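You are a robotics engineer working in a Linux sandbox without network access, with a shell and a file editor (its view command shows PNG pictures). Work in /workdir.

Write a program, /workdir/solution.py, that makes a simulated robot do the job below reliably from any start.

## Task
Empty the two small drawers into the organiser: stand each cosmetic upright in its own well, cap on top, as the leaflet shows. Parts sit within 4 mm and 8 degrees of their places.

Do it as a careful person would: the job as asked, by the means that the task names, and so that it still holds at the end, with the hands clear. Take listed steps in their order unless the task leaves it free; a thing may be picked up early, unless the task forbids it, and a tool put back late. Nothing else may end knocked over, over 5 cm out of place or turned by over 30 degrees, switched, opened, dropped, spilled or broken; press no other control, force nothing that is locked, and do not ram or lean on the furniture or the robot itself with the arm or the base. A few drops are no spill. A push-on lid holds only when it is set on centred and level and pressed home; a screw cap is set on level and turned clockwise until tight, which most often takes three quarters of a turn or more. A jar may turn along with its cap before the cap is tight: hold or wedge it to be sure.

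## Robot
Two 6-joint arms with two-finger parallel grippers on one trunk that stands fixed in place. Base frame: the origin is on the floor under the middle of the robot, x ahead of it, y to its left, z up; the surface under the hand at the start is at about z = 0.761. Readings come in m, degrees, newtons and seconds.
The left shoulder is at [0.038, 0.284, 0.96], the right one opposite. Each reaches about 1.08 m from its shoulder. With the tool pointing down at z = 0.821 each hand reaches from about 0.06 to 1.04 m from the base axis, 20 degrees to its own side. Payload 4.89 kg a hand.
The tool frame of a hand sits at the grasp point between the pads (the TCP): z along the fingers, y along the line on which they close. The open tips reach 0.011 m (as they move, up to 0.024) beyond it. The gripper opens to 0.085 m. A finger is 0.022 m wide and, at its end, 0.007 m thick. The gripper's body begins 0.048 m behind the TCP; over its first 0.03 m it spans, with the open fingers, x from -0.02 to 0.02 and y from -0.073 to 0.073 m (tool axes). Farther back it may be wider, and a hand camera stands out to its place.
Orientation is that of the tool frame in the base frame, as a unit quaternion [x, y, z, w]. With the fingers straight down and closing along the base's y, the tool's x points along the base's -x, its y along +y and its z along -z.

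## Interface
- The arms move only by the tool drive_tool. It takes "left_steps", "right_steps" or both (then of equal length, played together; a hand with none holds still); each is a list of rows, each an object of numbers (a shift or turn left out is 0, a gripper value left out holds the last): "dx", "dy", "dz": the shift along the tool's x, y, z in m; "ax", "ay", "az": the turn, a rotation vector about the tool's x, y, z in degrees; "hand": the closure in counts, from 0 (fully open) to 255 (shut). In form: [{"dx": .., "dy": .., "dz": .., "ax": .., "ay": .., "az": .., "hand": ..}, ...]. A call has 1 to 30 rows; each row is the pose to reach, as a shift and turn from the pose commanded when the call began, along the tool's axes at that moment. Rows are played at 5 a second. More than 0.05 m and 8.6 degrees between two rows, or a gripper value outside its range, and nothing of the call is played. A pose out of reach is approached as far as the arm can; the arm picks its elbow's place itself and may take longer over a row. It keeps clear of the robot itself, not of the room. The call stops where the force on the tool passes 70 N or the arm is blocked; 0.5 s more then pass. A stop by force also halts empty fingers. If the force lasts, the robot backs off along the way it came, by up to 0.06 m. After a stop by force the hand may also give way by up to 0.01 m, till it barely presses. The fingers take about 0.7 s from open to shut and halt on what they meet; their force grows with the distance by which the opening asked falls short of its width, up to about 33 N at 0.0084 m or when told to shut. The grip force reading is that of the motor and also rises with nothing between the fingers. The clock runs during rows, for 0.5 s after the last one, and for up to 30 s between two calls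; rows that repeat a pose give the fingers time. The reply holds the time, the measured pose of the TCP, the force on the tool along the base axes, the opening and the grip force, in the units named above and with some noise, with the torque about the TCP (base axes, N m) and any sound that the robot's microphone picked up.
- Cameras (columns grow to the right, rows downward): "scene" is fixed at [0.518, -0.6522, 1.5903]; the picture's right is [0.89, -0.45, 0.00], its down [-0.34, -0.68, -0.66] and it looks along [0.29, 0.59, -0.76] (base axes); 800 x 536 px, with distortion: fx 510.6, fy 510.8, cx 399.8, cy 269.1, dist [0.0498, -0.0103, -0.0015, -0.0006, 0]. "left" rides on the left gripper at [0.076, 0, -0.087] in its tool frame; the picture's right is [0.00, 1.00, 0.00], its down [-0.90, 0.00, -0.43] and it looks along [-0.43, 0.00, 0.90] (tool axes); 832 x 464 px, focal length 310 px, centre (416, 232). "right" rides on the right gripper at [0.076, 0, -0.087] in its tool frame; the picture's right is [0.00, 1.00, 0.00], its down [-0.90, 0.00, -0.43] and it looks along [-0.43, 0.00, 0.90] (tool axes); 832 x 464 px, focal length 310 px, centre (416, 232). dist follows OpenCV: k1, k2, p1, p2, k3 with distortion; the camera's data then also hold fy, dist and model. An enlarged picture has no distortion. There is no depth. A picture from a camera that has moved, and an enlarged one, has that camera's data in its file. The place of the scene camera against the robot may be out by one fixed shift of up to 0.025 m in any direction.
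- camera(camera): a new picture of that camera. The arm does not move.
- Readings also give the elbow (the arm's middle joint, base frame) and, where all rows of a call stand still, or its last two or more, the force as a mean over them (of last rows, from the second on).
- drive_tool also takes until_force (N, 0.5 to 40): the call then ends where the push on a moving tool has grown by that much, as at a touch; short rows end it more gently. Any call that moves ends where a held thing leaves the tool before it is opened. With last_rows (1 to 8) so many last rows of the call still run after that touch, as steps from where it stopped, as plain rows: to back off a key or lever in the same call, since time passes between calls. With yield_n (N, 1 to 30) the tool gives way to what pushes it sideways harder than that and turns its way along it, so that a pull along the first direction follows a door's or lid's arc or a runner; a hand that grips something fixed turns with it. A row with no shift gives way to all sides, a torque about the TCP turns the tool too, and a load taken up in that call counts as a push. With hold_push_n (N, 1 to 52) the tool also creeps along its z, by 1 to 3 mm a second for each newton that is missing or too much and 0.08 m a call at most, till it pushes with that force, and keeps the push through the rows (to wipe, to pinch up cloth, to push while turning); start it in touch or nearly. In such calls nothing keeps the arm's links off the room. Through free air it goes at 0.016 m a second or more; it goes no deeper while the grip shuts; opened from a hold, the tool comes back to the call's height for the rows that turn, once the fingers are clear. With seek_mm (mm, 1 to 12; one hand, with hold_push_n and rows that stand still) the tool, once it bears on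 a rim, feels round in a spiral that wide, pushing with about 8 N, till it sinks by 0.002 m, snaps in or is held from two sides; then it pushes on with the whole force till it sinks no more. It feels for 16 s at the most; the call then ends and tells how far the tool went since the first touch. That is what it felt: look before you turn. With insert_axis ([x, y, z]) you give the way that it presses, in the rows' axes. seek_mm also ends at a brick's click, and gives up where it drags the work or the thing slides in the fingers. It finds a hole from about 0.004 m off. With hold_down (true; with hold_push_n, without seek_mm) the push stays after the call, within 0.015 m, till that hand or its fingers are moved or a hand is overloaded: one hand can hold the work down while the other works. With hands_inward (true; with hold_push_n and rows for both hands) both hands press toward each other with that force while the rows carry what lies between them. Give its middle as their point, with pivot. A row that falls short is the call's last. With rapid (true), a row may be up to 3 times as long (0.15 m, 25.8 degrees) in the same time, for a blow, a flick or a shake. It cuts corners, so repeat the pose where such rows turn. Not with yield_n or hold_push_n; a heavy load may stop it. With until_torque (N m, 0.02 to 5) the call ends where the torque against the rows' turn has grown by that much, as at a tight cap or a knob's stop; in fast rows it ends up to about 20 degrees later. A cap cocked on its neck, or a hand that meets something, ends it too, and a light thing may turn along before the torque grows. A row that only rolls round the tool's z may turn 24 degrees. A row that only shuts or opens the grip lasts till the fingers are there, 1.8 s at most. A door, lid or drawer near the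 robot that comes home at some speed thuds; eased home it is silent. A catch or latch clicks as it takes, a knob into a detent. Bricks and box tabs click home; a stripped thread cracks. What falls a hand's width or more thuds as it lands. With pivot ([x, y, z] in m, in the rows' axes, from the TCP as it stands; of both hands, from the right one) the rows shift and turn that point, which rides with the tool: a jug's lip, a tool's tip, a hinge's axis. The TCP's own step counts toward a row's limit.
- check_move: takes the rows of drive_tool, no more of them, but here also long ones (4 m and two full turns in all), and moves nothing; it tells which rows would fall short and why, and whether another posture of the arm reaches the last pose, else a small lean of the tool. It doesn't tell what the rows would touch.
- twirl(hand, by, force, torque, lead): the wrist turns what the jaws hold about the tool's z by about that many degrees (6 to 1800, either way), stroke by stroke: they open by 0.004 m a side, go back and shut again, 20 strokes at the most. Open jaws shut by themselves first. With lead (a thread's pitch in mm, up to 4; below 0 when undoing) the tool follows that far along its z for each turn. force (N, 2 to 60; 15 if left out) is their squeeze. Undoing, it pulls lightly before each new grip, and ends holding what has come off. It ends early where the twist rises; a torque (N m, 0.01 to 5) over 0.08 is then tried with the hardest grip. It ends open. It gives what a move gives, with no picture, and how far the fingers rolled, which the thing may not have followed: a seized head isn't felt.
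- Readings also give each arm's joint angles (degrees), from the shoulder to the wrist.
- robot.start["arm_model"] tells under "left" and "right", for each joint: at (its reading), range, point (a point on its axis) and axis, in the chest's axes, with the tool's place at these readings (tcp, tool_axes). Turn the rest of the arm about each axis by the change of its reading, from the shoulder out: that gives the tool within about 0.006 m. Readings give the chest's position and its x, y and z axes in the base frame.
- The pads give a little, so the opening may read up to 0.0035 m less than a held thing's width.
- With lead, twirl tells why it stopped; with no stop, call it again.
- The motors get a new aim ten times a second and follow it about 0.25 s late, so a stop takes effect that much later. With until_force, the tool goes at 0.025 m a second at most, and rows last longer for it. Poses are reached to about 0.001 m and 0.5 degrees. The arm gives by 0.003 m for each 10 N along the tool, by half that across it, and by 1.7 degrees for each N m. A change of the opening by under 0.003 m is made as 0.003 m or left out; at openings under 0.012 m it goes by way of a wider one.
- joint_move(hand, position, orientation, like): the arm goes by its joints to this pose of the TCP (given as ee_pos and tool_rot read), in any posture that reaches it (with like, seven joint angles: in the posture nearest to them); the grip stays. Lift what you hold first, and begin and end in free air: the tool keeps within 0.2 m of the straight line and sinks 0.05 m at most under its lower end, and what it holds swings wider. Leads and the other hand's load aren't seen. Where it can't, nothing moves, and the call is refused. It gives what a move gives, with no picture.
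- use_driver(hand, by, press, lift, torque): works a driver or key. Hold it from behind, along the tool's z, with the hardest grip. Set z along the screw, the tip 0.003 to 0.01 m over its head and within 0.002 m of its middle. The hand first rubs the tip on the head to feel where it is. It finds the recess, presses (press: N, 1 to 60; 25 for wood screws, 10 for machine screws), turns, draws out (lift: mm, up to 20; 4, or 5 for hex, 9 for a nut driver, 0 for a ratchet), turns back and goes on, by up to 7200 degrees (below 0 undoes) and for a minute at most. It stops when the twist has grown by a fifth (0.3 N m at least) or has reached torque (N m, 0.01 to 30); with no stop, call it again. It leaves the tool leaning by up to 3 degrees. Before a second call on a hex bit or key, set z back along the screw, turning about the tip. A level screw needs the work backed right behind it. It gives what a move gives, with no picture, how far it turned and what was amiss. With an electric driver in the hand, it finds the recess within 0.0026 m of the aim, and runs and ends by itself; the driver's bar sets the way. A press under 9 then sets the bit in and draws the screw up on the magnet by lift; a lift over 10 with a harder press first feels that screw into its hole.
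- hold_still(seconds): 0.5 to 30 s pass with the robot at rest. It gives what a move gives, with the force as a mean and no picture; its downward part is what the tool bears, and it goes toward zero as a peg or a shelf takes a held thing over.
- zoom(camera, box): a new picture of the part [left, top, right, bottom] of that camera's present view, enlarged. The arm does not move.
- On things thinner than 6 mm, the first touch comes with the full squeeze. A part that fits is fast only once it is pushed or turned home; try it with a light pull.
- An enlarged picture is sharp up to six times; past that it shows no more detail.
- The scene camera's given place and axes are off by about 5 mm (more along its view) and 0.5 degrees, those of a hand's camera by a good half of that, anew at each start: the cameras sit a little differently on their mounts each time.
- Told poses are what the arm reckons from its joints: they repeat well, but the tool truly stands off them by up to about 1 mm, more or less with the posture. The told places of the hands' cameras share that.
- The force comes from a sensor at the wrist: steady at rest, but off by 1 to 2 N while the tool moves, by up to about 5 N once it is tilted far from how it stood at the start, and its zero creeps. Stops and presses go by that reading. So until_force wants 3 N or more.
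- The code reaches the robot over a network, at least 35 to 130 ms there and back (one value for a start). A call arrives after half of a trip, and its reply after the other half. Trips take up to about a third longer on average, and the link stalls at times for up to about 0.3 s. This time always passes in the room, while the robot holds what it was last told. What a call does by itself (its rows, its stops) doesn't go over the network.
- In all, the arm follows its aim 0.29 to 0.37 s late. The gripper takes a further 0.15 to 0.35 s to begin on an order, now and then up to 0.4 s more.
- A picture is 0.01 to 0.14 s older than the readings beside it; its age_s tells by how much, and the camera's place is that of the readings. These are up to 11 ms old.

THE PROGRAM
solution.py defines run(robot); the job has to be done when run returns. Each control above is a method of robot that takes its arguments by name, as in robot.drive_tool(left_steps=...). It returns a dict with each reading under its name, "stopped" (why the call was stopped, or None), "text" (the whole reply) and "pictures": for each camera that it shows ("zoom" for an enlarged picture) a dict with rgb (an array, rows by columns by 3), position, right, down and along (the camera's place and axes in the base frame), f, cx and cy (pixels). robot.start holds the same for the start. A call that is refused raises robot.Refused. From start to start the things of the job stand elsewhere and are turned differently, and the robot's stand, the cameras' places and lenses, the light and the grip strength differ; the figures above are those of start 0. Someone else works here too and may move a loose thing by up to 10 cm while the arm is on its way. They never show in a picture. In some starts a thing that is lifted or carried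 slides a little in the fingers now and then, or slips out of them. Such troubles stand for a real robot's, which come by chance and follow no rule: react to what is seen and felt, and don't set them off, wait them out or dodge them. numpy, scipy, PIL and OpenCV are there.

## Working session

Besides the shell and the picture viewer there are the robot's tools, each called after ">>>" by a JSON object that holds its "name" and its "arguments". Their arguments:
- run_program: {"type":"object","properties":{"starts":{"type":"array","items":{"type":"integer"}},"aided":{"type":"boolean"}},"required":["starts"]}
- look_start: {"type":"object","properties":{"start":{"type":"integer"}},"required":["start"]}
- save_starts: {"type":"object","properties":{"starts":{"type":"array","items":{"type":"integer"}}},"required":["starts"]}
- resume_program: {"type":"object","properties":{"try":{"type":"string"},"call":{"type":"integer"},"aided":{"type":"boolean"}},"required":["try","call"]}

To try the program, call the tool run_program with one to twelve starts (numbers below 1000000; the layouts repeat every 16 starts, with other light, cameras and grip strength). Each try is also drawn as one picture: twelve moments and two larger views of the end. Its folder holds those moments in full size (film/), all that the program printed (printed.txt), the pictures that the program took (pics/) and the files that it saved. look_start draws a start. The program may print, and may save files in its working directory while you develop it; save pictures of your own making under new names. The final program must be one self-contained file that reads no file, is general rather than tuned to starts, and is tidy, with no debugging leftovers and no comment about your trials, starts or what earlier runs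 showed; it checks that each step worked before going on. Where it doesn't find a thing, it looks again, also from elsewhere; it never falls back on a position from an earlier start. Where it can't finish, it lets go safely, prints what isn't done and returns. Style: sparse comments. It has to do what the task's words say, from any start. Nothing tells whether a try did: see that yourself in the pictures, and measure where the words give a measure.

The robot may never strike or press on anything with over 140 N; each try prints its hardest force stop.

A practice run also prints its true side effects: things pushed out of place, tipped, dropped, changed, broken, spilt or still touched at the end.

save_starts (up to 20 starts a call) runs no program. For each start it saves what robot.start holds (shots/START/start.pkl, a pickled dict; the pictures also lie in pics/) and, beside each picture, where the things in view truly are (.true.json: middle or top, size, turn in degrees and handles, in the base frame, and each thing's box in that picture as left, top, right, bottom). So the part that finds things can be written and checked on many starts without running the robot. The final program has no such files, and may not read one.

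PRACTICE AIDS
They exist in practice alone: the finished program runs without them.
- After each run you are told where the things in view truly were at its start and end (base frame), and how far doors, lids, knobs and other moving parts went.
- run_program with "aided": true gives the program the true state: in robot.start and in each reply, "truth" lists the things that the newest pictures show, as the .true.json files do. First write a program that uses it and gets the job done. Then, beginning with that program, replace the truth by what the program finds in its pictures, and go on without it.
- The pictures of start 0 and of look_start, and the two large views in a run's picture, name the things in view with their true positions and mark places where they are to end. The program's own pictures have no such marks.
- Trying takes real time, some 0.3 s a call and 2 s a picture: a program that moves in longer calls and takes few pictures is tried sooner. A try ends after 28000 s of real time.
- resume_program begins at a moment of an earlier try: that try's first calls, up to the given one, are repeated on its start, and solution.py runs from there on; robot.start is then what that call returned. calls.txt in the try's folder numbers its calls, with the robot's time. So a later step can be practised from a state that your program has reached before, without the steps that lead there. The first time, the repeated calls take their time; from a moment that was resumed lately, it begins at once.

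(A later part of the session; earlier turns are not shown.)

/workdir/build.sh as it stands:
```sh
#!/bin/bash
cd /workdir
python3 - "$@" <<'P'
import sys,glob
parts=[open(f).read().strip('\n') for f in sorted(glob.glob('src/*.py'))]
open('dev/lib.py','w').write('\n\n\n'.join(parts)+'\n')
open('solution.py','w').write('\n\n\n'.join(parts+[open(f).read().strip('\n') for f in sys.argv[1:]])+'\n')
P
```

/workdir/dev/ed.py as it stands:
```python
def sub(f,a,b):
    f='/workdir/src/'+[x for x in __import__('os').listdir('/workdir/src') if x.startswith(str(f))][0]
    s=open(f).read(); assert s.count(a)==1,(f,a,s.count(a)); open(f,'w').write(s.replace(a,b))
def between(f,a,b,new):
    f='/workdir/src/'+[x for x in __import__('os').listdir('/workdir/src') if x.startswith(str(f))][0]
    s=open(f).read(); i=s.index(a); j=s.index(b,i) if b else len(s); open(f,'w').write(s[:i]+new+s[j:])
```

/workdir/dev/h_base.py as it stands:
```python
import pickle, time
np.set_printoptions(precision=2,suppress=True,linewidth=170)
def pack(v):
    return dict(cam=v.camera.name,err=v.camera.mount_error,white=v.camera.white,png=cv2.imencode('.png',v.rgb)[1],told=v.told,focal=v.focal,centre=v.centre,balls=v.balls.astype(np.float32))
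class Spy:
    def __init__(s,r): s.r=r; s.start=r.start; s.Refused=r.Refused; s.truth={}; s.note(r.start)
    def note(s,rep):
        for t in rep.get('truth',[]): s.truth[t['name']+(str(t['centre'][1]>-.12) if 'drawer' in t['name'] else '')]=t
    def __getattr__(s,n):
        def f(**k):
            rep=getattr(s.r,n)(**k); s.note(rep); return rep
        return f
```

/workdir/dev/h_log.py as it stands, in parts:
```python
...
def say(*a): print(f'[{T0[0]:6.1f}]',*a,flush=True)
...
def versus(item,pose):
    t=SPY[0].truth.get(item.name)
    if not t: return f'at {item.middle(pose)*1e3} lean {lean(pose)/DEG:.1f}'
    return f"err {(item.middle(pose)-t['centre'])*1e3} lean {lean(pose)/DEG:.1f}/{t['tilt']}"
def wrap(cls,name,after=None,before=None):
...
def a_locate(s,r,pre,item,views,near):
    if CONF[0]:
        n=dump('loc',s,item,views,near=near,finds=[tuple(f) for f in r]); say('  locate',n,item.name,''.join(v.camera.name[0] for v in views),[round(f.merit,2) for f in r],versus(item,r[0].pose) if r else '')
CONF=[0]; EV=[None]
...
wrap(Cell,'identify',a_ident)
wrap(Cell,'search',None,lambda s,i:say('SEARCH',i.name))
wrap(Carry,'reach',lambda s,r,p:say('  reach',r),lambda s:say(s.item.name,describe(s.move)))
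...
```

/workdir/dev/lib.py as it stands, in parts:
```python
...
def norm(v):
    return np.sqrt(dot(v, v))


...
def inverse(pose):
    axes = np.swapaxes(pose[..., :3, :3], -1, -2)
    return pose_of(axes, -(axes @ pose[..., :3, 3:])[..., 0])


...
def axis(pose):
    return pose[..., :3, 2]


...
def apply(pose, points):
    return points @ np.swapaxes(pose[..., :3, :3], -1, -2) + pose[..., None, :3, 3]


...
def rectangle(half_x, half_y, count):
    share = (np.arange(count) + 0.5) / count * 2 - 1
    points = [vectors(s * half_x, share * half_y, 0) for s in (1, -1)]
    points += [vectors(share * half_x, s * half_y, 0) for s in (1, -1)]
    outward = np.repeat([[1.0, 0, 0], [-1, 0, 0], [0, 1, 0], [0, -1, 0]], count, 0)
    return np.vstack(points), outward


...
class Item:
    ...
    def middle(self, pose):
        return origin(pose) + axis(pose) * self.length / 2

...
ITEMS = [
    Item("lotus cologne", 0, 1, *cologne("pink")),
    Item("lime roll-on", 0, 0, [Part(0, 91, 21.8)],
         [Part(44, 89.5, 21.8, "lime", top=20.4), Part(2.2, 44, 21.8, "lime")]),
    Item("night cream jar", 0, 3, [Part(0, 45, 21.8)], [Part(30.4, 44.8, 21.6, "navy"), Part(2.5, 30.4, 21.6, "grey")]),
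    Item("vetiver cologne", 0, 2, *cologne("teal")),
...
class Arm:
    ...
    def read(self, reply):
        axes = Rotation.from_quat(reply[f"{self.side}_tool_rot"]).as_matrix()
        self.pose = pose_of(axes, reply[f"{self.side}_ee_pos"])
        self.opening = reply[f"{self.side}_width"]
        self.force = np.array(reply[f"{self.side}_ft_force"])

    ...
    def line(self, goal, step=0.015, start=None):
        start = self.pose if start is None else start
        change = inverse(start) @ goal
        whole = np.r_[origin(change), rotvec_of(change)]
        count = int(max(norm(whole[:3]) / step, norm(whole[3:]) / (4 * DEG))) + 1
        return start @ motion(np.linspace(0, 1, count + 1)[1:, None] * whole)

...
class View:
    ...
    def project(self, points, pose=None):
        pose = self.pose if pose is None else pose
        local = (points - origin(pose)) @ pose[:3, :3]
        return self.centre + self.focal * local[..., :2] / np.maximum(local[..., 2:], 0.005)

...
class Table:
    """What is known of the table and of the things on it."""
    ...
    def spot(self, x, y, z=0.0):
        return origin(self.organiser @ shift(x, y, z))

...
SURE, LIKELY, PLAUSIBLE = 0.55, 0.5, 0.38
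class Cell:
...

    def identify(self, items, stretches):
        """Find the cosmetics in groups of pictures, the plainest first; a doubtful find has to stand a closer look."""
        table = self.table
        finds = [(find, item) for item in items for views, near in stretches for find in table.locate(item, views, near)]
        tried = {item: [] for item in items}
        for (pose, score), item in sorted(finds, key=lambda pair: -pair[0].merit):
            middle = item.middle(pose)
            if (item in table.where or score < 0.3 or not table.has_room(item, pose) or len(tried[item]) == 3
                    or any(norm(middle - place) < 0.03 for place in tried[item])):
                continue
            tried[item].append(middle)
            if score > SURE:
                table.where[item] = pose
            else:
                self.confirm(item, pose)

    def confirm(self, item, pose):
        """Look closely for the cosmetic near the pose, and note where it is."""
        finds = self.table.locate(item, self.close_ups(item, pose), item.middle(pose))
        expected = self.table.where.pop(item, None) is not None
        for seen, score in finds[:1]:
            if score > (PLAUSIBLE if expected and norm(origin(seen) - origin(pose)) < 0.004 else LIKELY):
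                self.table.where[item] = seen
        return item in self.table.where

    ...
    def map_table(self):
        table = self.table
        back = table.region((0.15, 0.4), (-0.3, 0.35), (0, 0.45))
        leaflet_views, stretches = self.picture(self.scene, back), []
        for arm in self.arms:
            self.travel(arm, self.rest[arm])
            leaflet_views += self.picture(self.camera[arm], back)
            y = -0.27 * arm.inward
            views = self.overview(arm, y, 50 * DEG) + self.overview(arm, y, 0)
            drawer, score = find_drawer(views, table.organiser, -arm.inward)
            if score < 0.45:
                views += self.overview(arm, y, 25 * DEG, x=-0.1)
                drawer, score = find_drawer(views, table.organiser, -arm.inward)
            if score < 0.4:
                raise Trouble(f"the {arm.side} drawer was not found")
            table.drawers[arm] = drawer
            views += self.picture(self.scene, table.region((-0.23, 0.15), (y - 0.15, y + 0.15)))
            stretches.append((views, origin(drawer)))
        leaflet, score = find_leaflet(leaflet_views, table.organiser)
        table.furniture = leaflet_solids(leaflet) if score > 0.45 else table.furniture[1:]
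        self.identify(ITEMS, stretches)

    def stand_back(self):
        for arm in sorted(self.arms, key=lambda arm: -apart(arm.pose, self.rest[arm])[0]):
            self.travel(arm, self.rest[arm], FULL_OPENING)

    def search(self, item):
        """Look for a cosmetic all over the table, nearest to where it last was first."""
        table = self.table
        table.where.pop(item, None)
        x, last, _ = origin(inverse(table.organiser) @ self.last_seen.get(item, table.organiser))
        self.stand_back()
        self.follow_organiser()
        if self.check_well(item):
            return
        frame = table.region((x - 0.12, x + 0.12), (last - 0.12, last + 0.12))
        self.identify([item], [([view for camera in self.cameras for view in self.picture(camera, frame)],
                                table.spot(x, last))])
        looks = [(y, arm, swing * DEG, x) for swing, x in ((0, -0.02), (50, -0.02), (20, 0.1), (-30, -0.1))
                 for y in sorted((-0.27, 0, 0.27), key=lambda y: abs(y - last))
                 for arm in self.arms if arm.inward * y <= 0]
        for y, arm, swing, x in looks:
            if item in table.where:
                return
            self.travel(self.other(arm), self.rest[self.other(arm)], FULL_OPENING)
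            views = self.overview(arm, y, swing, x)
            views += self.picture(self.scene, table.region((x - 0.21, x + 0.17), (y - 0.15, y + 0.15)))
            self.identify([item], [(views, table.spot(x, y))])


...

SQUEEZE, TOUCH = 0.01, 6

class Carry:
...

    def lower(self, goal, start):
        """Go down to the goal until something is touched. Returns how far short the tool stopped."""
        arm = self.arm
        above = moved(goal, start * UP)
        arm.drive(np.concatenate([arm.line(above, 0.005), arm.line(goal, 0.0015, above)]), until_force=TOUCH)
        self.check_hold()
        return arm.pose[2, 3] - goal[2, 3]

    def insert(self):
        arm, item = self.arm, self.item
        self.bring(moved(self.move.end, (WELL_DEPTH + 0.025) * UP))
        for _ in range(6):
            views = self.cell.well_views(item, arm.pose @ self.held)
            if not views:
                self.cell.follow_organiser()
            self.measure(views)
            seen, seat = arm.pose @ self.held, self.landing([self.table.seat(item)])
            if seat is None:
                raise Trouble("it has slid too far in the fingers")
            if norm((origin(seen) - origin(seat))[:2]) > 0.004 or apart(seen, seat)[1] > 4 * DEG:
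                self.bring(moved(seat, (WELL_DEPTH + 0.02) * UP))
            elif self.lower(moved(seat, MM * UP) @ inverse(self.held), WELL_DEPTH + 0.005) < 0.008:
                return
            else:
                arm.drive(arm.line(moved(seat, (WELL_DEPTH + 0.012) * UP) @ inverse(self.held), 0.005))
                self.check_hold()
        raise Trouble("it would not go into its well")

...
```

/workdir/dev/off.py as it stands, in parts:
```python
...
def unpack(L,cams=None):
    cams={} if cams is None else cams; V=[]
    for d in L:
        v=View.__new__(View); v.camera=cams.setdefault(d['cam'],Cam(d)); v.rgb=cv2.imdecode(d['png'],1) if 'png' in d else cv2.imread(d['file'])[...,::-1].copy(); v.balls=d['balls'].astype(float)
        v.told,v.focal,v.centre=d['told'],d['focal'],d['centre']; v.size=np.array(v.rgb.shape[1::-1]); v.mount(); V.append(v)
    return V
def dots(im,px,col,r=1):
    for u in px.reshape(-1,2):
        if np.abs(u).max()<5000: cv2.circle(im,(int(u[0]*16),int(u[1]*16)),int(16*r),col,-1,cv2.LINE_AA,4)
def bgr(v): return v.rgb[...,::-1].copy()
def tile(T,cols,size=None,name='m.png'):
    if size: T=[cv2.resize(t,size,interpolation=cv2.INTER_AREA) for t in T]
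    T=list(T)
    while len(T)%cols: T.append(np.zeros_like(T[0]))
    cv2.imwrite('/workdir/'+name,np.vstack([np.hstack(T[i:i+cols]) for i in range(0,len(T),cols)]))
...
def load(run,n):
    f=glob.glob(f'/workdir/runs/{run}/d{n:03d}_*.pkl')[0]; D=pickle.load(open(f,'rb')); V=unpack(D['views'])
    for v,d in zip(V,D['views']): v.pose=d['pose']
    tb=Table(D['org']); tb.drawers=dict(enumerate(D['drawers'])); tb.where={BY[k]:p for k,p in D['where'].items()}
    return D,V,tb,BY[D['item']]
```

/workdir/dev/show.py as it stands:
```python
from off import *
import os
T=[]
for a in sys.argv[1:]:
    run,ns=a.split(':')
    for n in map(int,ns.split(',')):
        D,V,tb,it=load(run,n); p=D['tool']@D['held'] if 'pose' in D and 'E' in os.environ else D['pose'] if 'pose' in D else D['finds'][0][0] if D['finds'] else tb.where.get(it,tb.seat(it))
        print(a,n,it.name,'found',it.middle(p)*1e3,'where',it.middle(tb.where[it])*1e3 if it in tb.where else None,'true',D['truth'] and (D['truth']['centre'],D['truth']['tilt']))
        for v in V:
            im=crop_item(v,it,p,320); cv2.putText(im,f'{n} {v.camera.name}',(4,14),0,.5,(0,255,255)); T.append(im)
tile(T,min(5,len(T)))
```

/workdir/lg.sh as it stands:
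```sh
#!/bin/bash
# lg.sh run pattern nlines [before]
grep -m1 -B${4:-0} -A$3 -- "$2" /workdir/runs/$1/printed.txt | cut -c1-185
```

>>> {"name": "run_program", "arguments": {"starts": [3,5,6,9], "aided": true}}

```text
start 3: the program ran to its end; ended at 552 s after 348 calls; force stops 0; side effects: none; picture: runs/012_start3/film.png
truly, at the start (base frame, m): cosmetics organiser middle [0.87, -0.127, 0.799], turned -89.0 degrees; banana lip balm middle [0.74, -0.4, 0.785], turned -85.0 degrees; blueberry lip balm middle [0.728, 0.215, 0.785], turned -92.0 degrees; melon lip balm middle [0.728, 0.068, 0.785], turned -84.0 degrees; brick lipstick middle [0.741, -0.329, 0.785], turned -95.0 degrees; lilac nail varnish middle [0.88, -0.474, 0.815], turned -119.0 degrees; mint nail varnish middle [0.971, 0.187, 0.804], turned -17.0 degrees; apricot nail varnish middle [0.745, -0.477, 0.815], turned -69.0 degrees; musk oil roller middle [0.731, 0.14, 0.787], turned -88.0 degrees; lime roll-on middle [0.88, -0.399, 0.821], turned -119.0 degrees; lotus cologne middle [0.862, -0.325, 0.785], turned -87.0 degrees; vetiver cologne middle [0.856, 0.069, 0.785], turned -91.0 degrees; night cream jar middle [0.889, 0.166, 0.799], turned 116.0 degrees; small drawer middle [0.782, 0.143, 0.794], turned -89.0 degrees; checked cloth middle [0.93, 0.412, 0.768], its own corners [[0.832, 0.296, 0.769], [1.038, 0.306, 0.769], [1.024, 0.52, 0.77], [0.816, 0.507, 0.768]], 98% lying open; small drawer middle [0.794, -0.401, 0.794], turned -89.0 degrees
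truly, at the end (base frame, m): cosmetics organiser middle [0.87, -0.127, 0.799], turned -89.0 degrees; banana lip balm middle [0.814, -0.047, 0.814], turned -85.0 degrees; blueberry lip balm middle [0.815, -0.102, 0.814], turned -107.0 degrees; melon lip balm middle [0.817, -0.156, 0.814], turned -115.0 degrees; brick lipstick middle [0.818, -0.21, 0.809], turned -78.0 degrees; lilac nail varnish middle [0.868, -0.045, 0.83], turned -103.0 degrees; mint nail varnish middle [0.87, -0.1, 0.83], turned -37.0 degrees; apricot nail varnish middle [0.87, -0.155, 0.83], turned -42.0 degrees; musk oil roller middle [0.872, -0.209, 0.824], turned -108.0 degrees; lime roll-on middle [0.923, -0.044, 0.851], turned -54.0 degrees; lotus cologne middle [0.925, -0.099, 0.856], turned -89.0 degrees; vetiver cologne middle [0.924, -0.152, 0.856], turned -90.0 degrees; night cream jar middle [0.926, -0.208, 0.829], turned 86.0 degrees; small drawer middle [0.794, -0.401, 0.794], turned -89.0 degrees; small drawer middle [0.782, 0.143, 0.794], turned -89.0 degrees; face wash tube cap middle [0.897, -0.583, 0.797], turned 90.0 degrees
truly, parts that move: upper vanity chest drawer slides from 0 (shut) to 150 (open) mm: 0 at the start, 0 to 0 on the way, 0 at the end; lower vanity chest drawer slides from 0 (shut) to 150 (open) mm: 0 at the start, 0 to 0 on the way, 0 at the end

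start 5: the program ran to its end; ended at 531 s after 337 calls; force stops 0; side effects: none; picture: runs/012_start5/film.png
truly, at the start (base frame, m): cosmetics organiser middle [0.856, -0.143, 0.796], turned -95.0 degrees; banana lip balm middle [0.696, -0.4, 0.783], turned -91.0 degrees; blueberry lip balm middle [0.754, 0.213, 0.783], turned -98.0 degrees; melon lip balm middle [0.737, 0.068, 0.783], turned -90.0 degrees; brick lipstick middle [0.705, -0.329, 0.782], turned -101.0 degrees; lilac nail varnish middle [0.826, -0.489, 0.812], turned -125.0 degrees; mint nail varnish middle [0.875, 0.208, 0.812], turned 149.0 degrees; apricot nail varnish middle [0.692, -0.476, 0.812], turned -75.0 degrees; musk oil roller middle [0.749, 0.138, 0.784], turned -94.0 degrees; lime roll-on middle [0.835, -0.414, 0.819], turned -125.0 degrees; lotus cologne middle [0.826, -0.338, 0.782], turned -93.0 degrees; vetiver cologne middle [0.864, 0.054, 0.782], turned -97.0 degrees; night cream jar middle [0.991, 0.07, 0.785], turned 123.0 degrees; small drawer middle [0.799, 0.135, 0.791], turned -95.0 degrees; small drawer middle [0.749, -0.406, 0.791], turned -95.0 degrees; grey work board middle [0.778, -0.136, 0.765], turned -95.0 degrees
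truly, at the end (base frame, m): cosmetics organiser middle [0.856, -0.143, 0.796], turned -95.0 degrees; banana lip balm middle [0.809, -0.057, 0.812], turned -24.0 degrees; blueberry lip balm middle [0.805, -0.111, 0.812], turned -99.0 degrees; melon lip balm middle [0.8, -0.165, 0.812], turned -92.0 degrees; brick lipstick middle [0.795, -0.219, 0.807], turned -84.0 degrees; lilac nail varnish middle [0.864, -0.062, 0.827], turned -110.0 degrees; mint nail varnish middle [0.859, -0.117, 0.827], turned 140.0 degrees; apricot nail varnish middle [0.853, -0.17, 0.827], turned -46.0 degrees; musk oil roller middle [0.849, -0.225, 0.822], turned -84.0 degrees; lime roll-on middle [0.918, -0.067, 0.849], turned -64.0 degrees; lotus cologne middle [0.913, -0.122, 0.853], turned -96.0 degrees; vetiver cologne middle [0.908, -0.176, 0.853], turned -97.0 degrees; night cream jar middle [0.904, -0.229, 0.826], turned 103.0 degrees; small drawer middle [0.799, 0.135, 0.791], turned -95.0 degrees; small drawer middle [0.749, -0.406, 0.791], turned -95.0 degrees; grey work board middle [0.778, -0.136, 0.765], turned -95.0 degrees
truly, parts that move: upper vanity chest drawer slides from 0 (shut) to 150 (open) mm: 0 at the start, 0 to 0 on the way, 0 at the end; lower vanity chest drawer slides from 0 (shut) to 150 (open) mm: 0 at the start, 0 to 0 on the way, 0 at the end

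start 6: the program ran to its end; ended at 526 s after 317 calls; force stops 0; side effects: none; picture: runs/012_start6/film.png
truly, at the start (base frame, m): cosmetics organiser middle [0.887, 0.003, 0.796], turned -85.0 degrees; banana lip balm middle [0.776, -0.279, 0.783], turned -81.0 degrees; blueberry lip balm middle [0.722, 0.334, 0.783], turned -88.0 degrees; melon lip balm middle [0.732, 0.188, 0.783], turned -80.0 degrees; brick lipstick middle [0.773, -0.208, 0.782], turned -91.0 degrees; lilac nail varnish middle [0.921, -0.343, 0.812], turned -115.0 degrees; mint nail varnish middle [0.808, 0.371, 0.812], turned 14.0 degrees; apricot nail varnish middle [0.786, -0.355, 0.812], turned -65.0 degrees; musk oil roller middle [0.73, 0.259, 0.784], turned -84.0 degrees; lime roll-on middle [0.916, -0.268, 0.819], turned -115.0 degrees; lotus cologne middle [0.893, -0.195, 0.782], turned -83.0 degrees; vetiver cologne middle [0.859, 0.198, 0.782], turned -87.0 degrees; night cream jar middle [0.88, 0.356, 0.796], turned 64.0 degrees; small drawer middle [0.781, 0.266, 0.791], turned -85.0 degrees; checked cloth middle [0.907, 0.546, 0.766], its own corners [[0.815, 0.425, 0.766], [1.02, 0.445, 0.766], [0.995, 0.658, 0.768], [0.788, 0.634, 0.765]], 98% lying open; grey work board middle [0.81, -0.005, 0.765], turned -85.0 degrees
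truly, at the end (base frame, m): cosmetics organiser middle [0.887, 0.003, 0.796], turned -85.0 degrees; banana lip balm middle [0.827, 0.078, 0.812], turned -81.0 degrees; blueberry lip balm middle [0.831, 0.025, 0.812], turned -103.0 degrees; melon lip balm middle [0.836, -0.03, 0.812], turned -111.0 degrees; brick lipstick middle [0.841, -0.083, 0.807], turned -74.0 degrees; lilac nail varnish middle [0.88, 0.083, 0.827], turned -110.0 degrees; mint nail varnish middle [0.884, 0.03, 0.827], turned -21.0 degrees; apricot nail varnish middle [0.89, -0.024, 0.827], turned -44.0 degrees; musk oil roller middle [0.895, -0.078, 0.822], turned -103.0 degrees; lime roll-on middle [0.934, 0.088, 0.849], turned -110.0 degrees; lotus cologne middle [0.94, 0.033, 0.853], turned -85.0 degrees; vetiver cologne middle [0.945, -0.02, 0.853], turned -85.0 degrees; night cream jar middle [0.949, -0.073, 0.826], turned 70.0 degrees; small drawer middle [0.781, 0.266, 0.791], turned -85.0 degrees; small drawer middle [0.83, -0.276, 0.791], turned -85.0 degrees; face wash tube cap middle [0.927, -0.45, 0.794], turned 93.0 degrees
truly, parts that move: upper vanity chest drawer slides from 0 (shut) to 150 (open) mm: 0 at the start, 0 to 0 on the way, 0 at the end

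start 9: the program ran to its end; ended at 520 s after 326 calls; force stops 0; side effects: none; picture: runs/012_start9/film.png
truly, at the start (base frame, m): cosmetics organiser middle [0.888, -0.052, 0.793], turned -85.0 degrees; banana lip balm middle [0.778, -0.334, 0.779], turned -81.0 degrees; blueberry lip balm middle [0.721, 0.279, 0.779], turned -88.0 degrees; melon lip balm middle [0.731, 0.132, 0.779], turned -80.0 degrees; brick lipstick middle [0.774, -0.263, 0.779], turned -91.0 degrees; lilac nail varnish middle [0.922, -0.398, 0.809], turned -115.0 degrees; mint nail varnish middle [0.861, 0.253, 0.809], turned 58.0 degrees; apricot nail varnish middle [0.788, -0.41, 0.809], turned -65.0 degrees; musk oil roller middle [0.73, 0.204, 0.781], turned -84.0 degrees; lime roll-on middle [0.917, -0.323, 0.816], turned -115.0 degrees; lotus cologne middle [0.894, -0.25, 0.779], turned -83.0 degrees; vetiver cologne middle [0.859, 0.143, 0.779], turned -87.0 degrees; night cream jar middle [0.957, 0.222, 0.786], turned -82.0 degrees; small drawer middle [0.832, -0.331, 0.788], turned -85.0 degrees; small drawer middle [0.78, 0.211, 0.788], turned -85.0 degrees; grey work board middle [0.81, -0.06, 0.762], turned -85.0 degrees
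truly, at the end (base frame, m): cosmetics organiser middle [0.888, -0.052, 0.793], turned -85.0 degrees; banana lip balm middle [0.826, 0.024, 0.808], turned -80.0 degrees; blueberry lip balm middle [0.831, -0.031, 0.808], turned -104.0 degrees; melon lip balm middle [0.837, -0.086, 0.808], turned -111.0 degrees; brick lipstick middle [0.842, -0.138, 0.803], turned -73.0 degrees; lilac nail varnish middle [0.88, 0.029, 0.824], turned -97.0 degrees; mint nail varnish middle [0.885, -0.026, 0.824], turned 38.0 degrees; apricot nail varnish middle [0.89, -0.078, 0.824], turned -37.0 degrees; musk oil roller middle [0.895, -0.133, 0.818], turned -103.0 degrees; lime roll-on middle [0.934, 0.033, 0.846], turned -35.0 degrees; lotus cologne middle [0.938, -0.02, 0.85], turned -85.0 degrees; vetiver cologne middle [0.945, -0.073, 0.85], turned -84.0 degrees; night cream jar middle [0.949, -0.128, 0.823], turned -107.0 degrees; small drawer middle [0.832, -0.331, 0.788], turned -85.0 degrees; small drawer middle [0.78, 0.211, 0.788], turned -85.0 degrees; grey work board middle [0.81, -0.06, 0.762], turned -85.0 degrees
truly, parts that move: upper vanity chest drawer slides from 0 (shut) to 150 (open) mm: 0 at the start, 0 to 0 on the way, 0 at the end; lower vanity chest drawer slides from 0 (shut) to 150 (open) mm: 0 at the start, 0 to 0 on the way, 0 at the end
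```

```bash
cd /workdir; ls runs/012_start3 | grep -v pkl; ls runs/012_start3/film | head -30; ls runs/012_start3/pics | tail -5; cat > an.sh <<'E'
#!/bin/bash
for d in /workdir/runs/$1_*; do echo "== $(basename $d)"; grep -E "^[A-Za-z]|STOP|SOUND|SEARCH|SLID|FAILED|MISSING|MEASURE|reach False|closed|END|Error|follow|short ([2-9]|1[0-9])" $d/printed.txt | sed 's/  */ /g; s/drive_tool //; s/stopped in //' | cut -c1-${2:-135}; done
E
chmod +x an.sh; ./an.sh 012
```

```text
calls.txt
film
film.png
pics
printed.txt
solution.py
00_0s.png
01_30s.png
02_53s.png
03_93s.png
04_119s.png
05_154s.png
06_186s.png
07_234s.png
08_292s.png
09_369s.png
10_462s.png
11_552s.png
388_zoom.png
389_zoom.json
389_zoom.png
390_zoom.json
390_zoom.png
== 012_start3
[ 55.6] mint nail varnish MISSING
[ 250.3] SEARCH mint nail varnish
[ 254.3] follow [0.17 0.46 0. ] 0.0
[ 254.3] WELL FAILED 16 mint n slr 0.12 0.12
[ 254.3] mint nail varnish MISSING
[ 260.4] mint nail varnish MISSING
[ 542.5] follow [ 0.13 -0.61 0. ] 0.0
[ 542.5] END real 775 cpu 82
== 012_start5
[ 115.8] STOP {'until_force': 6} row 13 (right hand): the force on the tool changed by as mu
[ 115.8] lower short 18.3 xy [-0.32 0.14] F [-2.4 1.5 -2.1]
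[ 236.4] STOP {'until_force': 6} row 13 (right hand): the force on the tool changed by as mu
[ 236.4] lower short 18.2 xy [-0.09 0.24] F [-4.1 1.7 -1.3]
[ 419.5] STOP {'until_force': 6} row 14 (right hand): the force on the tool changed by as mu
banana lip balm: the fingers met something on the way down
[ 421.8] SEARCH banana lip balm
[ 425.4] follow [0.46 0.36 0. ] 0.0
[ 425.4] WELL FAILED 26 banana slr 0.13 0.14
[ 522.8] follow [-0.17 -0.59 0. ] 0.0
[ 522.8] END real 762 cpu 79
== 012_start6
[ 516.5] follow [0.26 0.14 0. ] 0.0
[ 516.5] END real 735 cpu 73
== 012_start9
[ 263.8] measure 15 slr m 0.59 SLID [-0.53 -0.43 -4.68] [-0.09 0.12 0.01] err [ 0.18 -0.95 -1. ] lean 0.6/0 w 15.2
[ 350.1] reach False
[ 510.3] follow [0.24 0.09 0. ] 0.0
[ 510.3] END real 746 cpu 78
```

View /workdir/runs/012_start6/film.png

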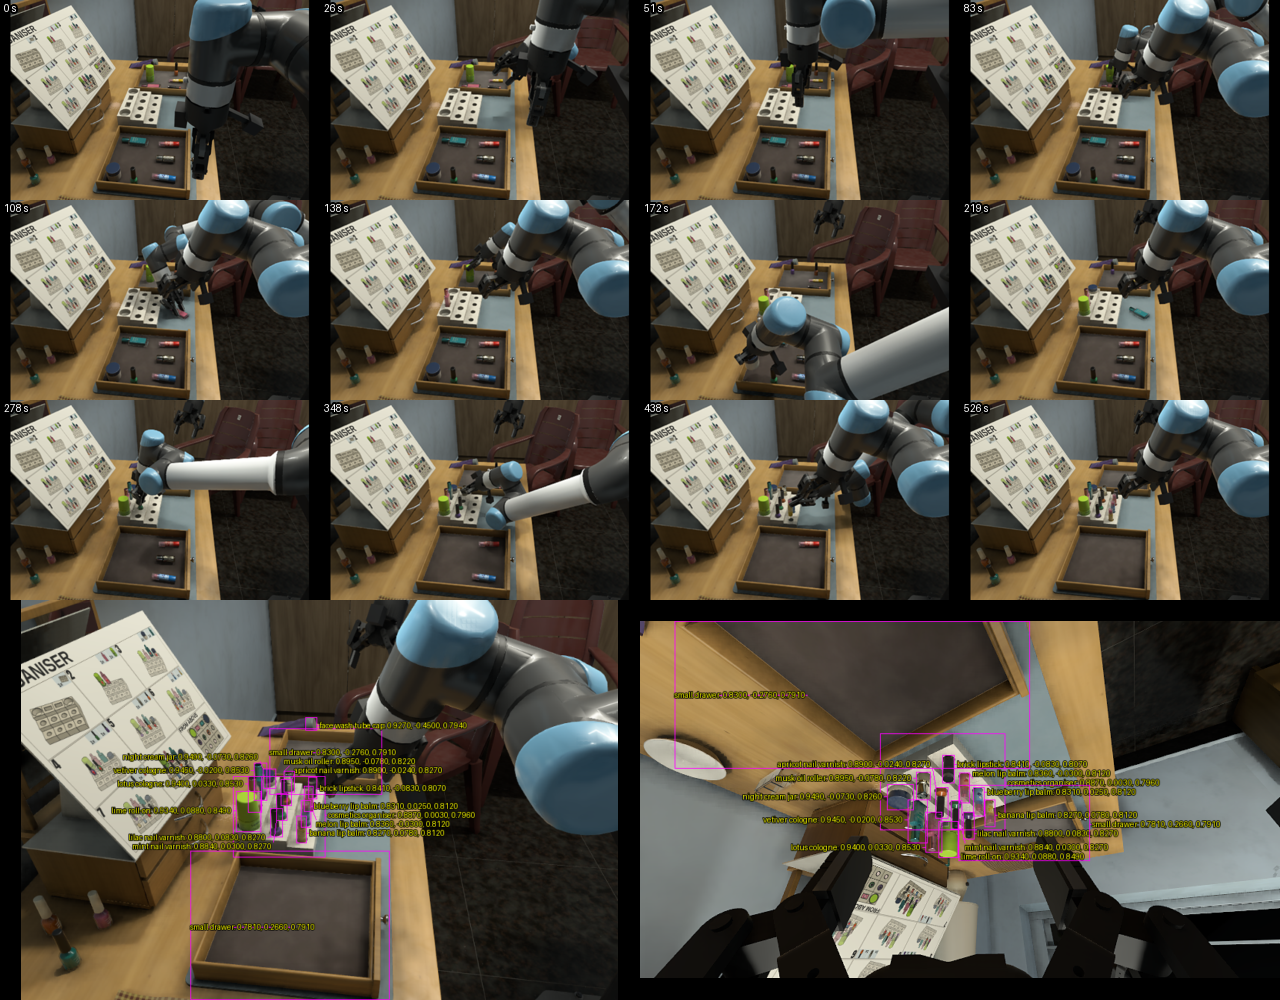

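```bash
cd /workdir && ./lg.sh 012_start5 "lower short 18.3" 3 3; ./lg.sh 012_start5 "lower short 18.2" 3 3;  ./lg.sh 012_start5 "TROUBLE in take" 12 4; head -3 runs/012_start3/printed.txt; ./lg.sh 012_start3 "SEARCH mint" 11; python3 dev/show.py 012_start5:3,4,14,15 >/dev/null
```

```text
[ 106.9]   took 32.0 F [ 1.7 -0.8 -1.5]
[ 111.3]   measure 4 slr m 0.61 change [-0.76  0.87  0.34] [0.41 0.6  0.35] err [-0.46  0.11 -0.6 ] lean 0.8/1 w 32.0
[ 115.8]    STOP drive_tool {'until_force': 6} stopped in row 13 (right hand): the force on the tool changed by as mu
[ 115.8]   lower short 18.3 xy [-0.32  0.14] F [-2.4  1.5 -2.1]
[ 117.2]   measure 5 slr m 0.62 change [ 0.85 -0.68 -0.11] [-0.42 -0.54  0.19] err [ 0.   -0.05 -1.21] lean 0.8/1 w 32.0
[ 123.4]   lower short -0.7 xy [-0.08 -0.06] F [-2.   2.3 -1.5]
[ 127.2]   let go 39.3
[ 227.2]   took 32.0 F [ 1.3 -0.5 -0.7]
[ 231.5]   measure 13 slr m 0.65 change [-0.7   0.34 -1.52] [0.27 0.68 0.86] err [-0.16 -0.04 -0.49] lean 0.9/1 w 32.0
[ 236.4]    STOP drive_tool {'until_force': 6} stopped in row 13 (right hand): the force on the tool changed by as mu
[ 236.4]   lower short 18.2 xy [-0.09  0.24] F [-4.1  1.7 -1.3]
[ 237.9]   measure 14 slr m 0.62 change [-0.37  0.18 -0.01] [0.04 0.14 0.47] err [-0.29  0.48 -0.98] lean 0.2/1 w 32.0
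[ 244.6]   lower short 0.0 xy [-0.   -0.06] F [-2.2  1.7 -1.1]
[ 248.5]   let go 39.3
[ 408.0] banana lip balm r c0.78 b55 h38 e1 w19 sp12 sl54,53 W
[ 415.6]   locate 25 banana lip balm lr [0.8] err [-0.63  0.23 -0.87] lean 90.0/90
[ 415.6]   reach True
[ 419.5]    STOP drive_tool {'until_force': 6} stopped in row 14 (right hand): the force on the tool changed by as mu
[ 419.5]   TROUBLE in take the fingers met something on the way down
[ 421.8]   let go 30.5
banana lip balm: the fingers met something on the way down
[ 421.8] SEARCH banana lip balm
[ 425.4]   follow [0.46 0.36 0.  ] 0.0
[ 425.4]   WELL FAILED 26 banana slr 0.13 0.14
[ 425.4]   banana lip balm err [-1.12  0.   -0.87] lean 90.0/90
[ 425.4] banana lip balm r c0.94 b55 h38 e1 w19 sp12 sl35,53 W
[ 432.4]   locate 27 banana lip balm slr [0.75] err [-0.65  0.01 -0.87] lean 90.0/90
[ 432.4]   reach True
[ 441.3]   took 18.5 F [-0.8  0.1  1. ]
[ 446.4]   measure 28 slr m 0.62 change [ 0.72 -0.41  0.31] [-0.67 -0.58  0.  ] err [ 0.46  0.41 -0.68] lean 1.3/1 w 18.5
[ 453.4]   lower short 0.1 xy [-0.64 -0.15] F [-2.1  0.4 -1.1]
[  39.0] organiser [ 870.3  -127.27  771.1 ] 1.0922699826260929
[  55.6]   locate 0 brick lipstick slr [0.69, 0.69] err [ 0.34 -0.18  0.3 ] lean 90.0/90
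[  55.6]   locate 1 lotus cologne slr [0.69, 0.62, 0.62, 0.49, 0.46] err [-0.13 -0.58  1.24] lean 89.6/90
[ 250.3] SEARCH mint nail varnish
[ 254.3]   follow [0.17 0.46 0.  ] 0.0
[ 254.3]   WELL FAILED 16 mint n slr 0.12 0.12
[ 254.3]   mint nail varnish MISSING
[ 260.4]   locate 17 mint nail varnish lr [0.49, 0.49, 0.4, 0.39, 0.33] err [3.43 1.2  0.1 ] lean 0.0/0
[ 260.4]   locate 18 mint nail varnish lr [0.49, 0.39, 0.33, 0.3] err [3.63 1.22 0.1 ] lean 0.0/0
[ 260.4]   mint nail varnish MISSING
[ 269.1]   locate 19 mint nail varnish slr [0.56, 0.37, 0.35] err [ 1.76 -0.04  0.1 ] lean 0.0/0
[ 269.1]   mint nail varnish err [ 1.76 -0.04  0.1 ] lean 0.0/0
[ 269.1] mint nail varnish l c0.55 b25 h42 e1 w15 sp12 sl46,39 W
[ 278.2]   locate 20 mint nail varnish slr [0.55, 0.35, 0.34] err [3.15 1.06 0.1 ] lean 0.0/0
[ 278.2]   reach True
```

```bash
cd /workdir && python3 dev/show.py 012_start5:25,27 012_start3:17,19,20 | cut -c1-170; ./lg.sh 012_start9 "reach False" 3 2; ./lg.sh 012_start3 "locate 20" 4
```

```text
012_start5:25,27 25 banana lip balm found [ 695.37 -399.77  782.13] where [ 695.41 -399.84  782.13] true ([0.696, -0.4, 0.783], 90)
012_start5:25,27 27 banana lip balm found [ 695.35 -453.99  782.13] where [ 694.88 -454.    782.13] true ([0.696, -0.454, 0.783], 90)
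012_start3:17,19,20 17 mint nail varnish found [974.43 188.2  804.1 ] where None true ([0.971, 0.187, 0.804], 0)
012_start3:17,19,20 19 mint nail varnish found [972.76 186.96 804.1 ] where None true ([0.971, 0.187, 0.804], 0)
012_start3:17,19,20 20 mint nail varnish found [974.15 188.06 804.1 ] where [972.76 186.96 804.1 ] true ([0.971, 0.187, 0.804], 0)
[ 342.0] apricot nail varnish r c0.53 b25 h42 e1 w15 sp12 sl57,54 W
[ 350.1]   locate 20 apricot nail varnish slr [0.74, 0.43, 0.43] err [-0.45 -0.85 -0.59] lean 0.0/0
[ 350.1]   reach False
[ 350.1] apricot nail varnish r c0.52 b25 h42 e1 w15 sp12 sl57,54 W
[ 353.9]   locate 21 apricot nail varnish slr [0.72, 0.72, 0.45, 0.44] err [-0.38 -1.04 -0.59] lean 0.0/0
[ 353.9]   reach True
[ 278.2]   locate 20 mint nail varnish slr [0.55, 0.35, 0.34] err [3.15 1.06 0.1 ] lean 0.0/0
[ 278.2]   reach True
[ 287.6]   took 15.0 F [-0.4 -1.  -1.6]
[ 292.0]     reg left [0.82 0.39 1.15] 0.89 of 170
[ 292.0]   measure 21 slr m 0.58 change [-1.64  0.03  0.58] [-0.25 -0.74  0.  ] err [1.33 1.12 0.06] lean 0.5/1 w 15.0
```

View /workdir/m.png

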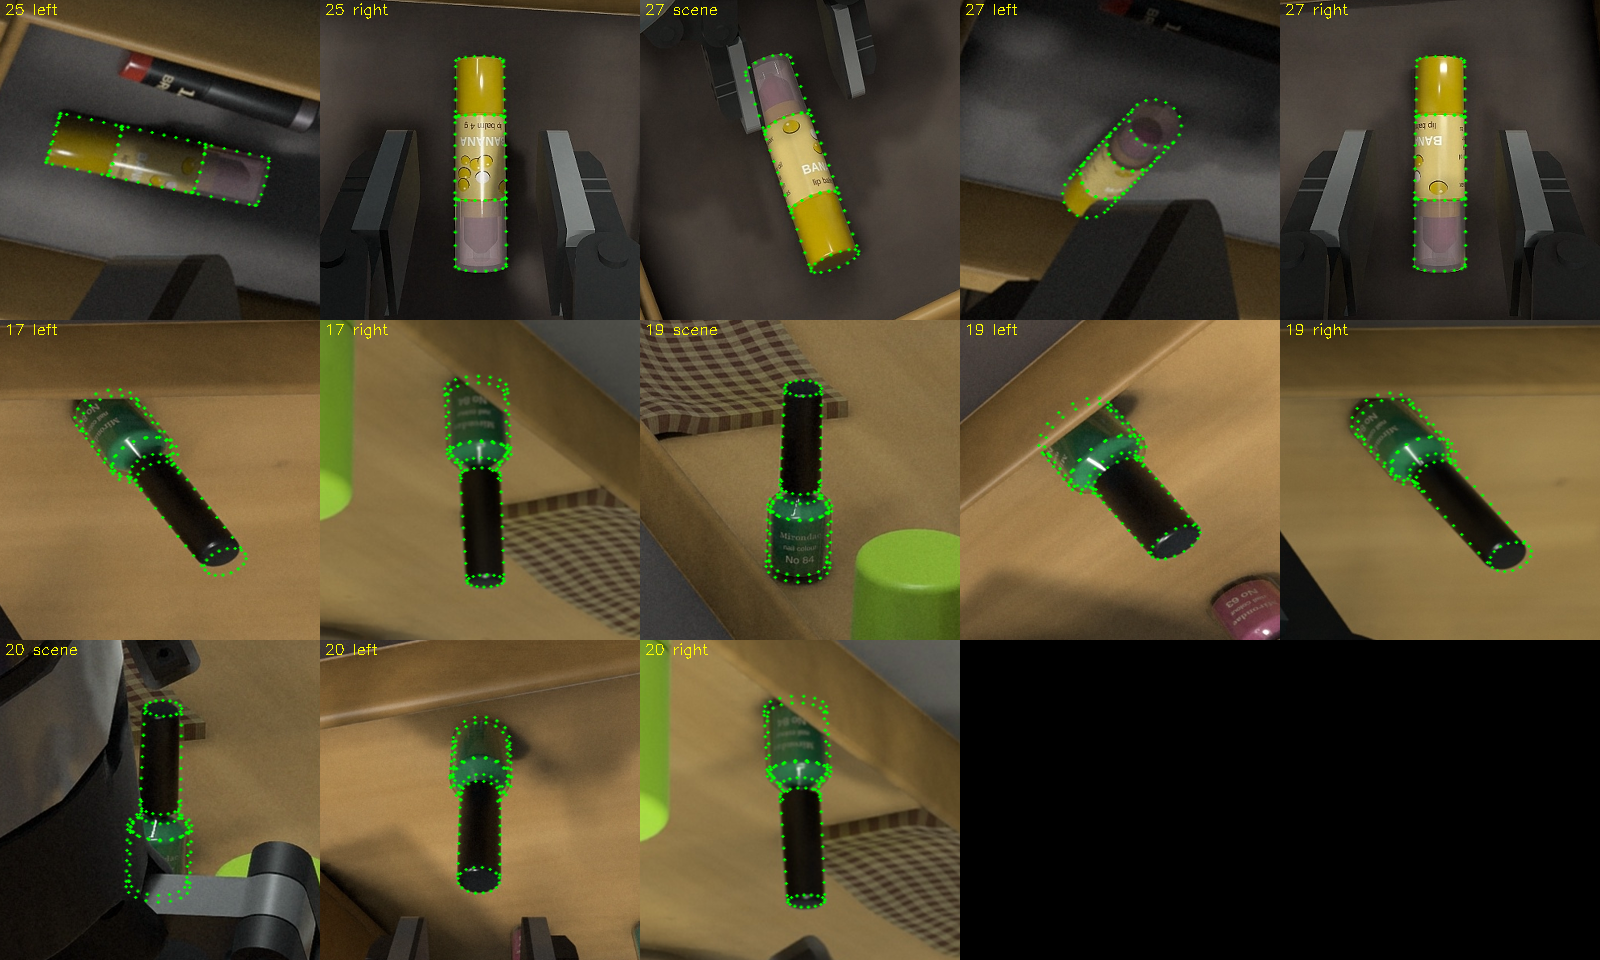

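```bash
cd /workdir && python3 - <<'E'
import json,glob,collections,numpy as np
for n in range(16):
    T={}
    for f in glob.glob(f'shots/{n}/pics/*.true.json'):
        d=json.load(open(f)); d=d if isinstance(d,list) else d.get('things',d)
        for t in d: T[t['name']+str(round(t['centre'][1],2))]=t
    if n==0: print(sorted(set(t['name'] for t in T.values())))
E
cat > dev/t19.py <<'E'
from off import *
T=[]
for n in (19,24,26,2,23,6):
    D=pickle.load(open(glob.glob(f'runs/00[67]_start{n}/survey.pkl')[0],'rb')); org=D['org']; tb=Table(org)
    V=unpack(D['left']); v=V[1]; im=bgr(v)
    P=apply(tb.board,rectangle(.27,.56,30)[0]+[.02,0,0]); dots(im,v.project(P),(0,0,255),1.5); T.append(cv2.resize(im,(832,464)))
tile(T,2)
E
python3 dev/t19.py
```

```text
['apricot nail varnish', 'banana lip balm', 'blueberry lip balm', 'brick lipstick', 'cosmetics organiser', 'grey work board', 'lilac nail varnish', 'lime roll-on', 'lotus cologne', 'melon lip balm', 'mint nail varnish', 'musk oil roller', 'night cream jar', 'small drawer', 'vetiver cologne']
```

View /workdir/m.png

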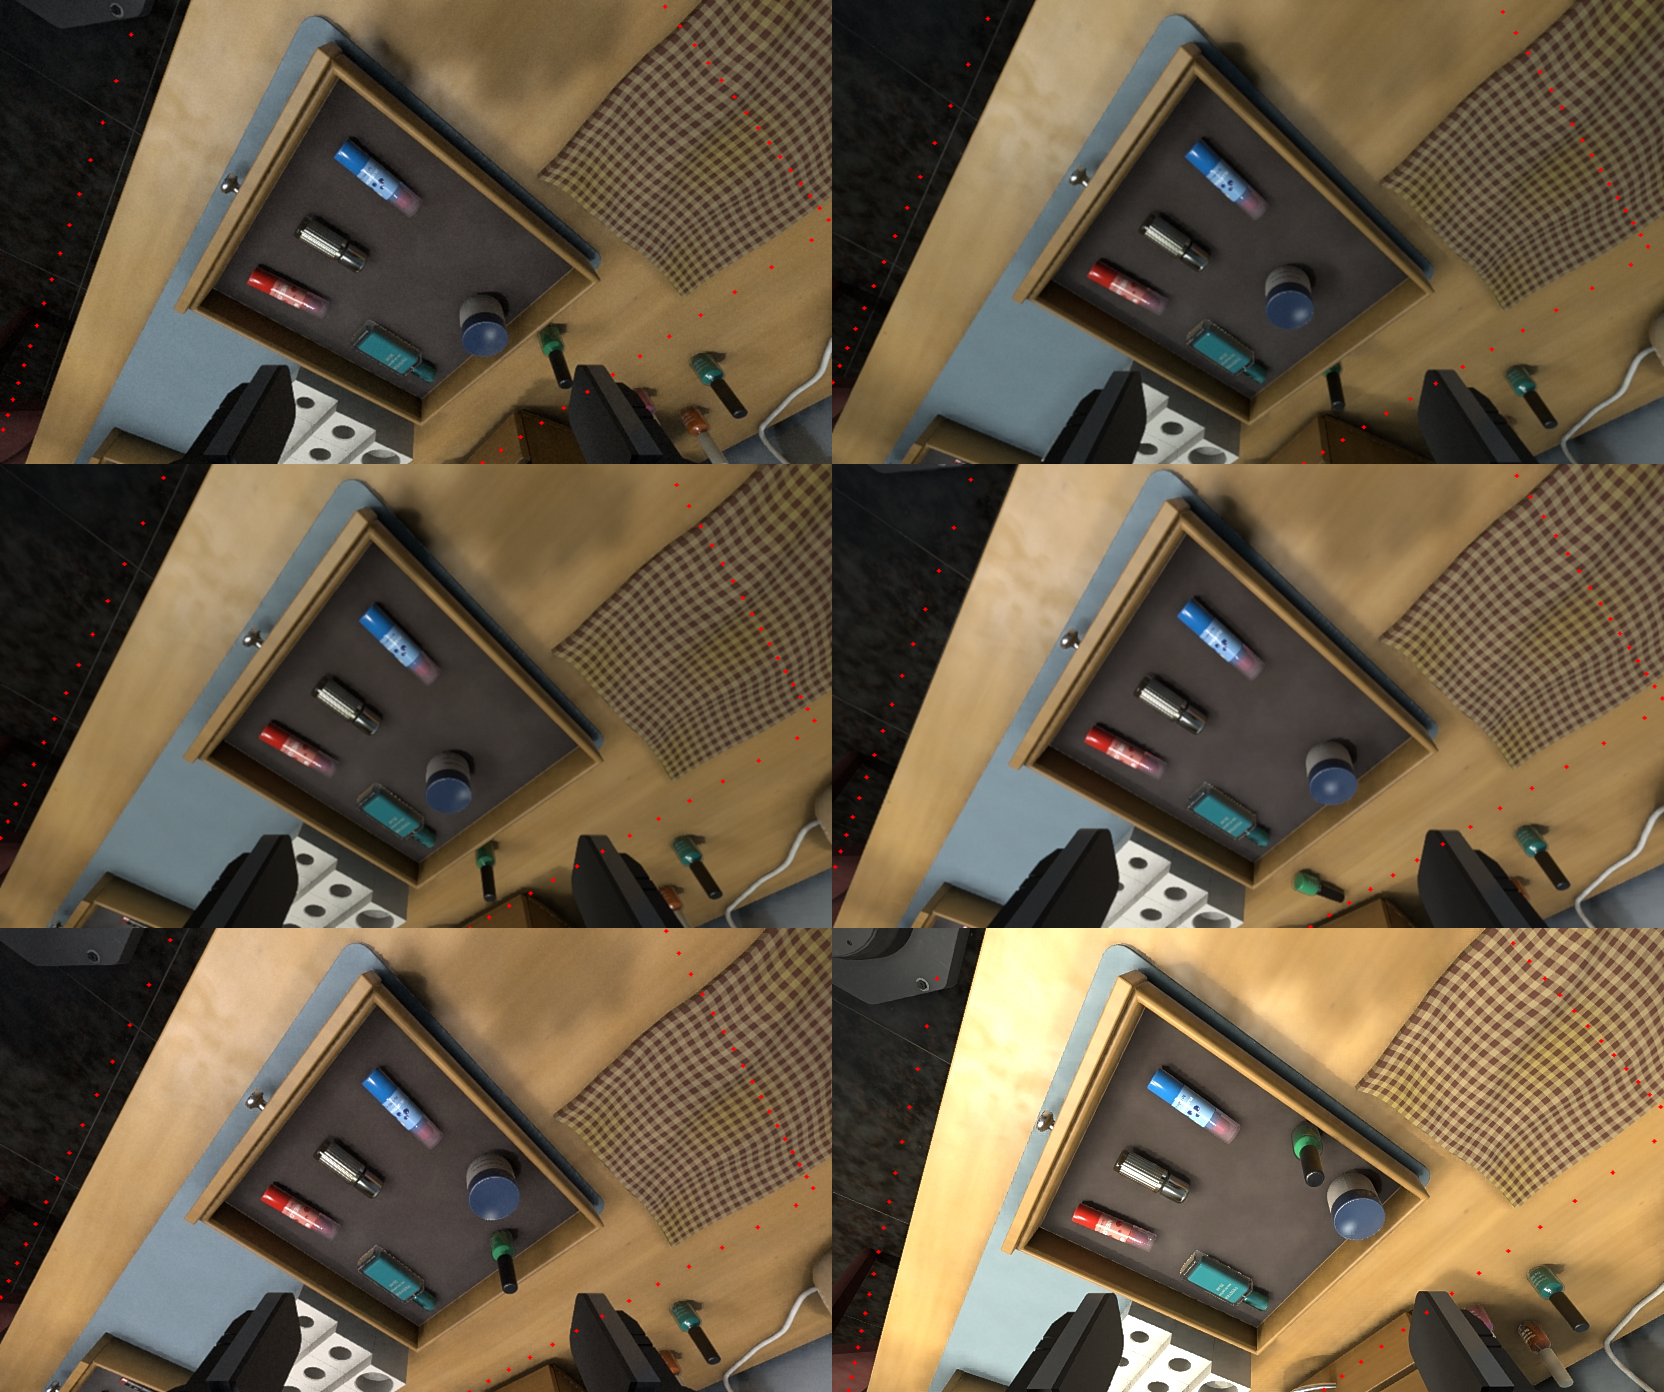

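```bash
cd /workdir && rm -rf runs/01[12]_*/pics && python3 - <<'E'
import sys; sys.path.insert(0,'dev')
from ed import *
sub(7,'def identify(self, items, stretches):','def identify(self, items, stretches, least=LIKELY):')
sub(7,'                self.confirm(item, pose)\n','                self.confirm(item, pose, least)\n')
sub(7,'def confirm(self, item, pose):','def confirm(self, item, pose, least=LIKELY):')
sub(7,'< 0.004 else LIKELY):','< 0.004 else least):')
sub(7,'''        for y, arm, swing, x in looks:
''','''        for (y, arm, swing, x), least in zip(looks, np.linspace(LIKELY, 0.42, len(looks))):
''')
sub(7,'self.identify([item], [(views, table.spot(x, y))])','self.identify([item], [(views, table.spot(x, y))], least)')
sub(7,'''        self.identify(ITEMS, stretches)
''','''        self.identify(ITEMS, stretches)
        for item in ITEMS:
            if item not in table.where:
                self.search(item)
''')
sub(9,'arm.line(goal, 0.0015, above)]), until_force=TOUCH)','arm.line(goal, 0.0015, above)]), until_force=force)')
sub(9,'def lower(self, goal, start):','def lower(self, goal, start, force=TOUCH):')
sub(9,'WELL_DEPTH + 0.005) < 0.008:','WELL_DEPTH + 0.005, PUSH) < 0.008:')
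sub(9,'SQUEEZE, TOUCH = 0.01, 6','SQUEEZE = 0.01\nTOUCH, PUSH = 6, 9')
s=open('dev/h_log.py').read()
s=s.replace("say('  locate',n,item.name,","say('  locate' if item not in s.where or norm(item.middle(s.where[item])-SPY[0].truth.get(item.name,dict(centre=item.middle(s.where[item])))['centre'])<.008 else '  MOVED '+str((SPY[0].truth[item.name]['centre']-item.middle(s.where[item]))*1e3),n,item.name,")
s=s.replace("wrap(Cell,'search',None,lambda s,i:say('SEARCH',i.name))","wrap(Cell,'search',lambda s,r,p,i:say('SEARCH done',(apply(inverse(s.table.organiser),i.middle(s.table.where[i])[None])[0]*1e3,axis(s.table.where[i]),versus(i,s.table.where[i])) if i in s.table.where else None),lambda s,i:say('SEARCH',i.name,apply(inverse(s.table.organiser),i.middle(s.last_seen[i])[None])[0]*1e3 if i in s.last_seen else ''))")
open('dev/h_log.py','w').write(s)
E
sed -i 's/SLID|FAILED/SLID|MOVED/; s/follow|//; s/MISSING|//' an.sh; sed -i "s/s\/drive_tool \/\/;/s\/drive_tool \/\/; s\/array\/\/g; s\/: the force on.*\/\/;/" an.sh; ./build.sh dev/h_base.py dev/h_log.py
```

```text
(no output)
```

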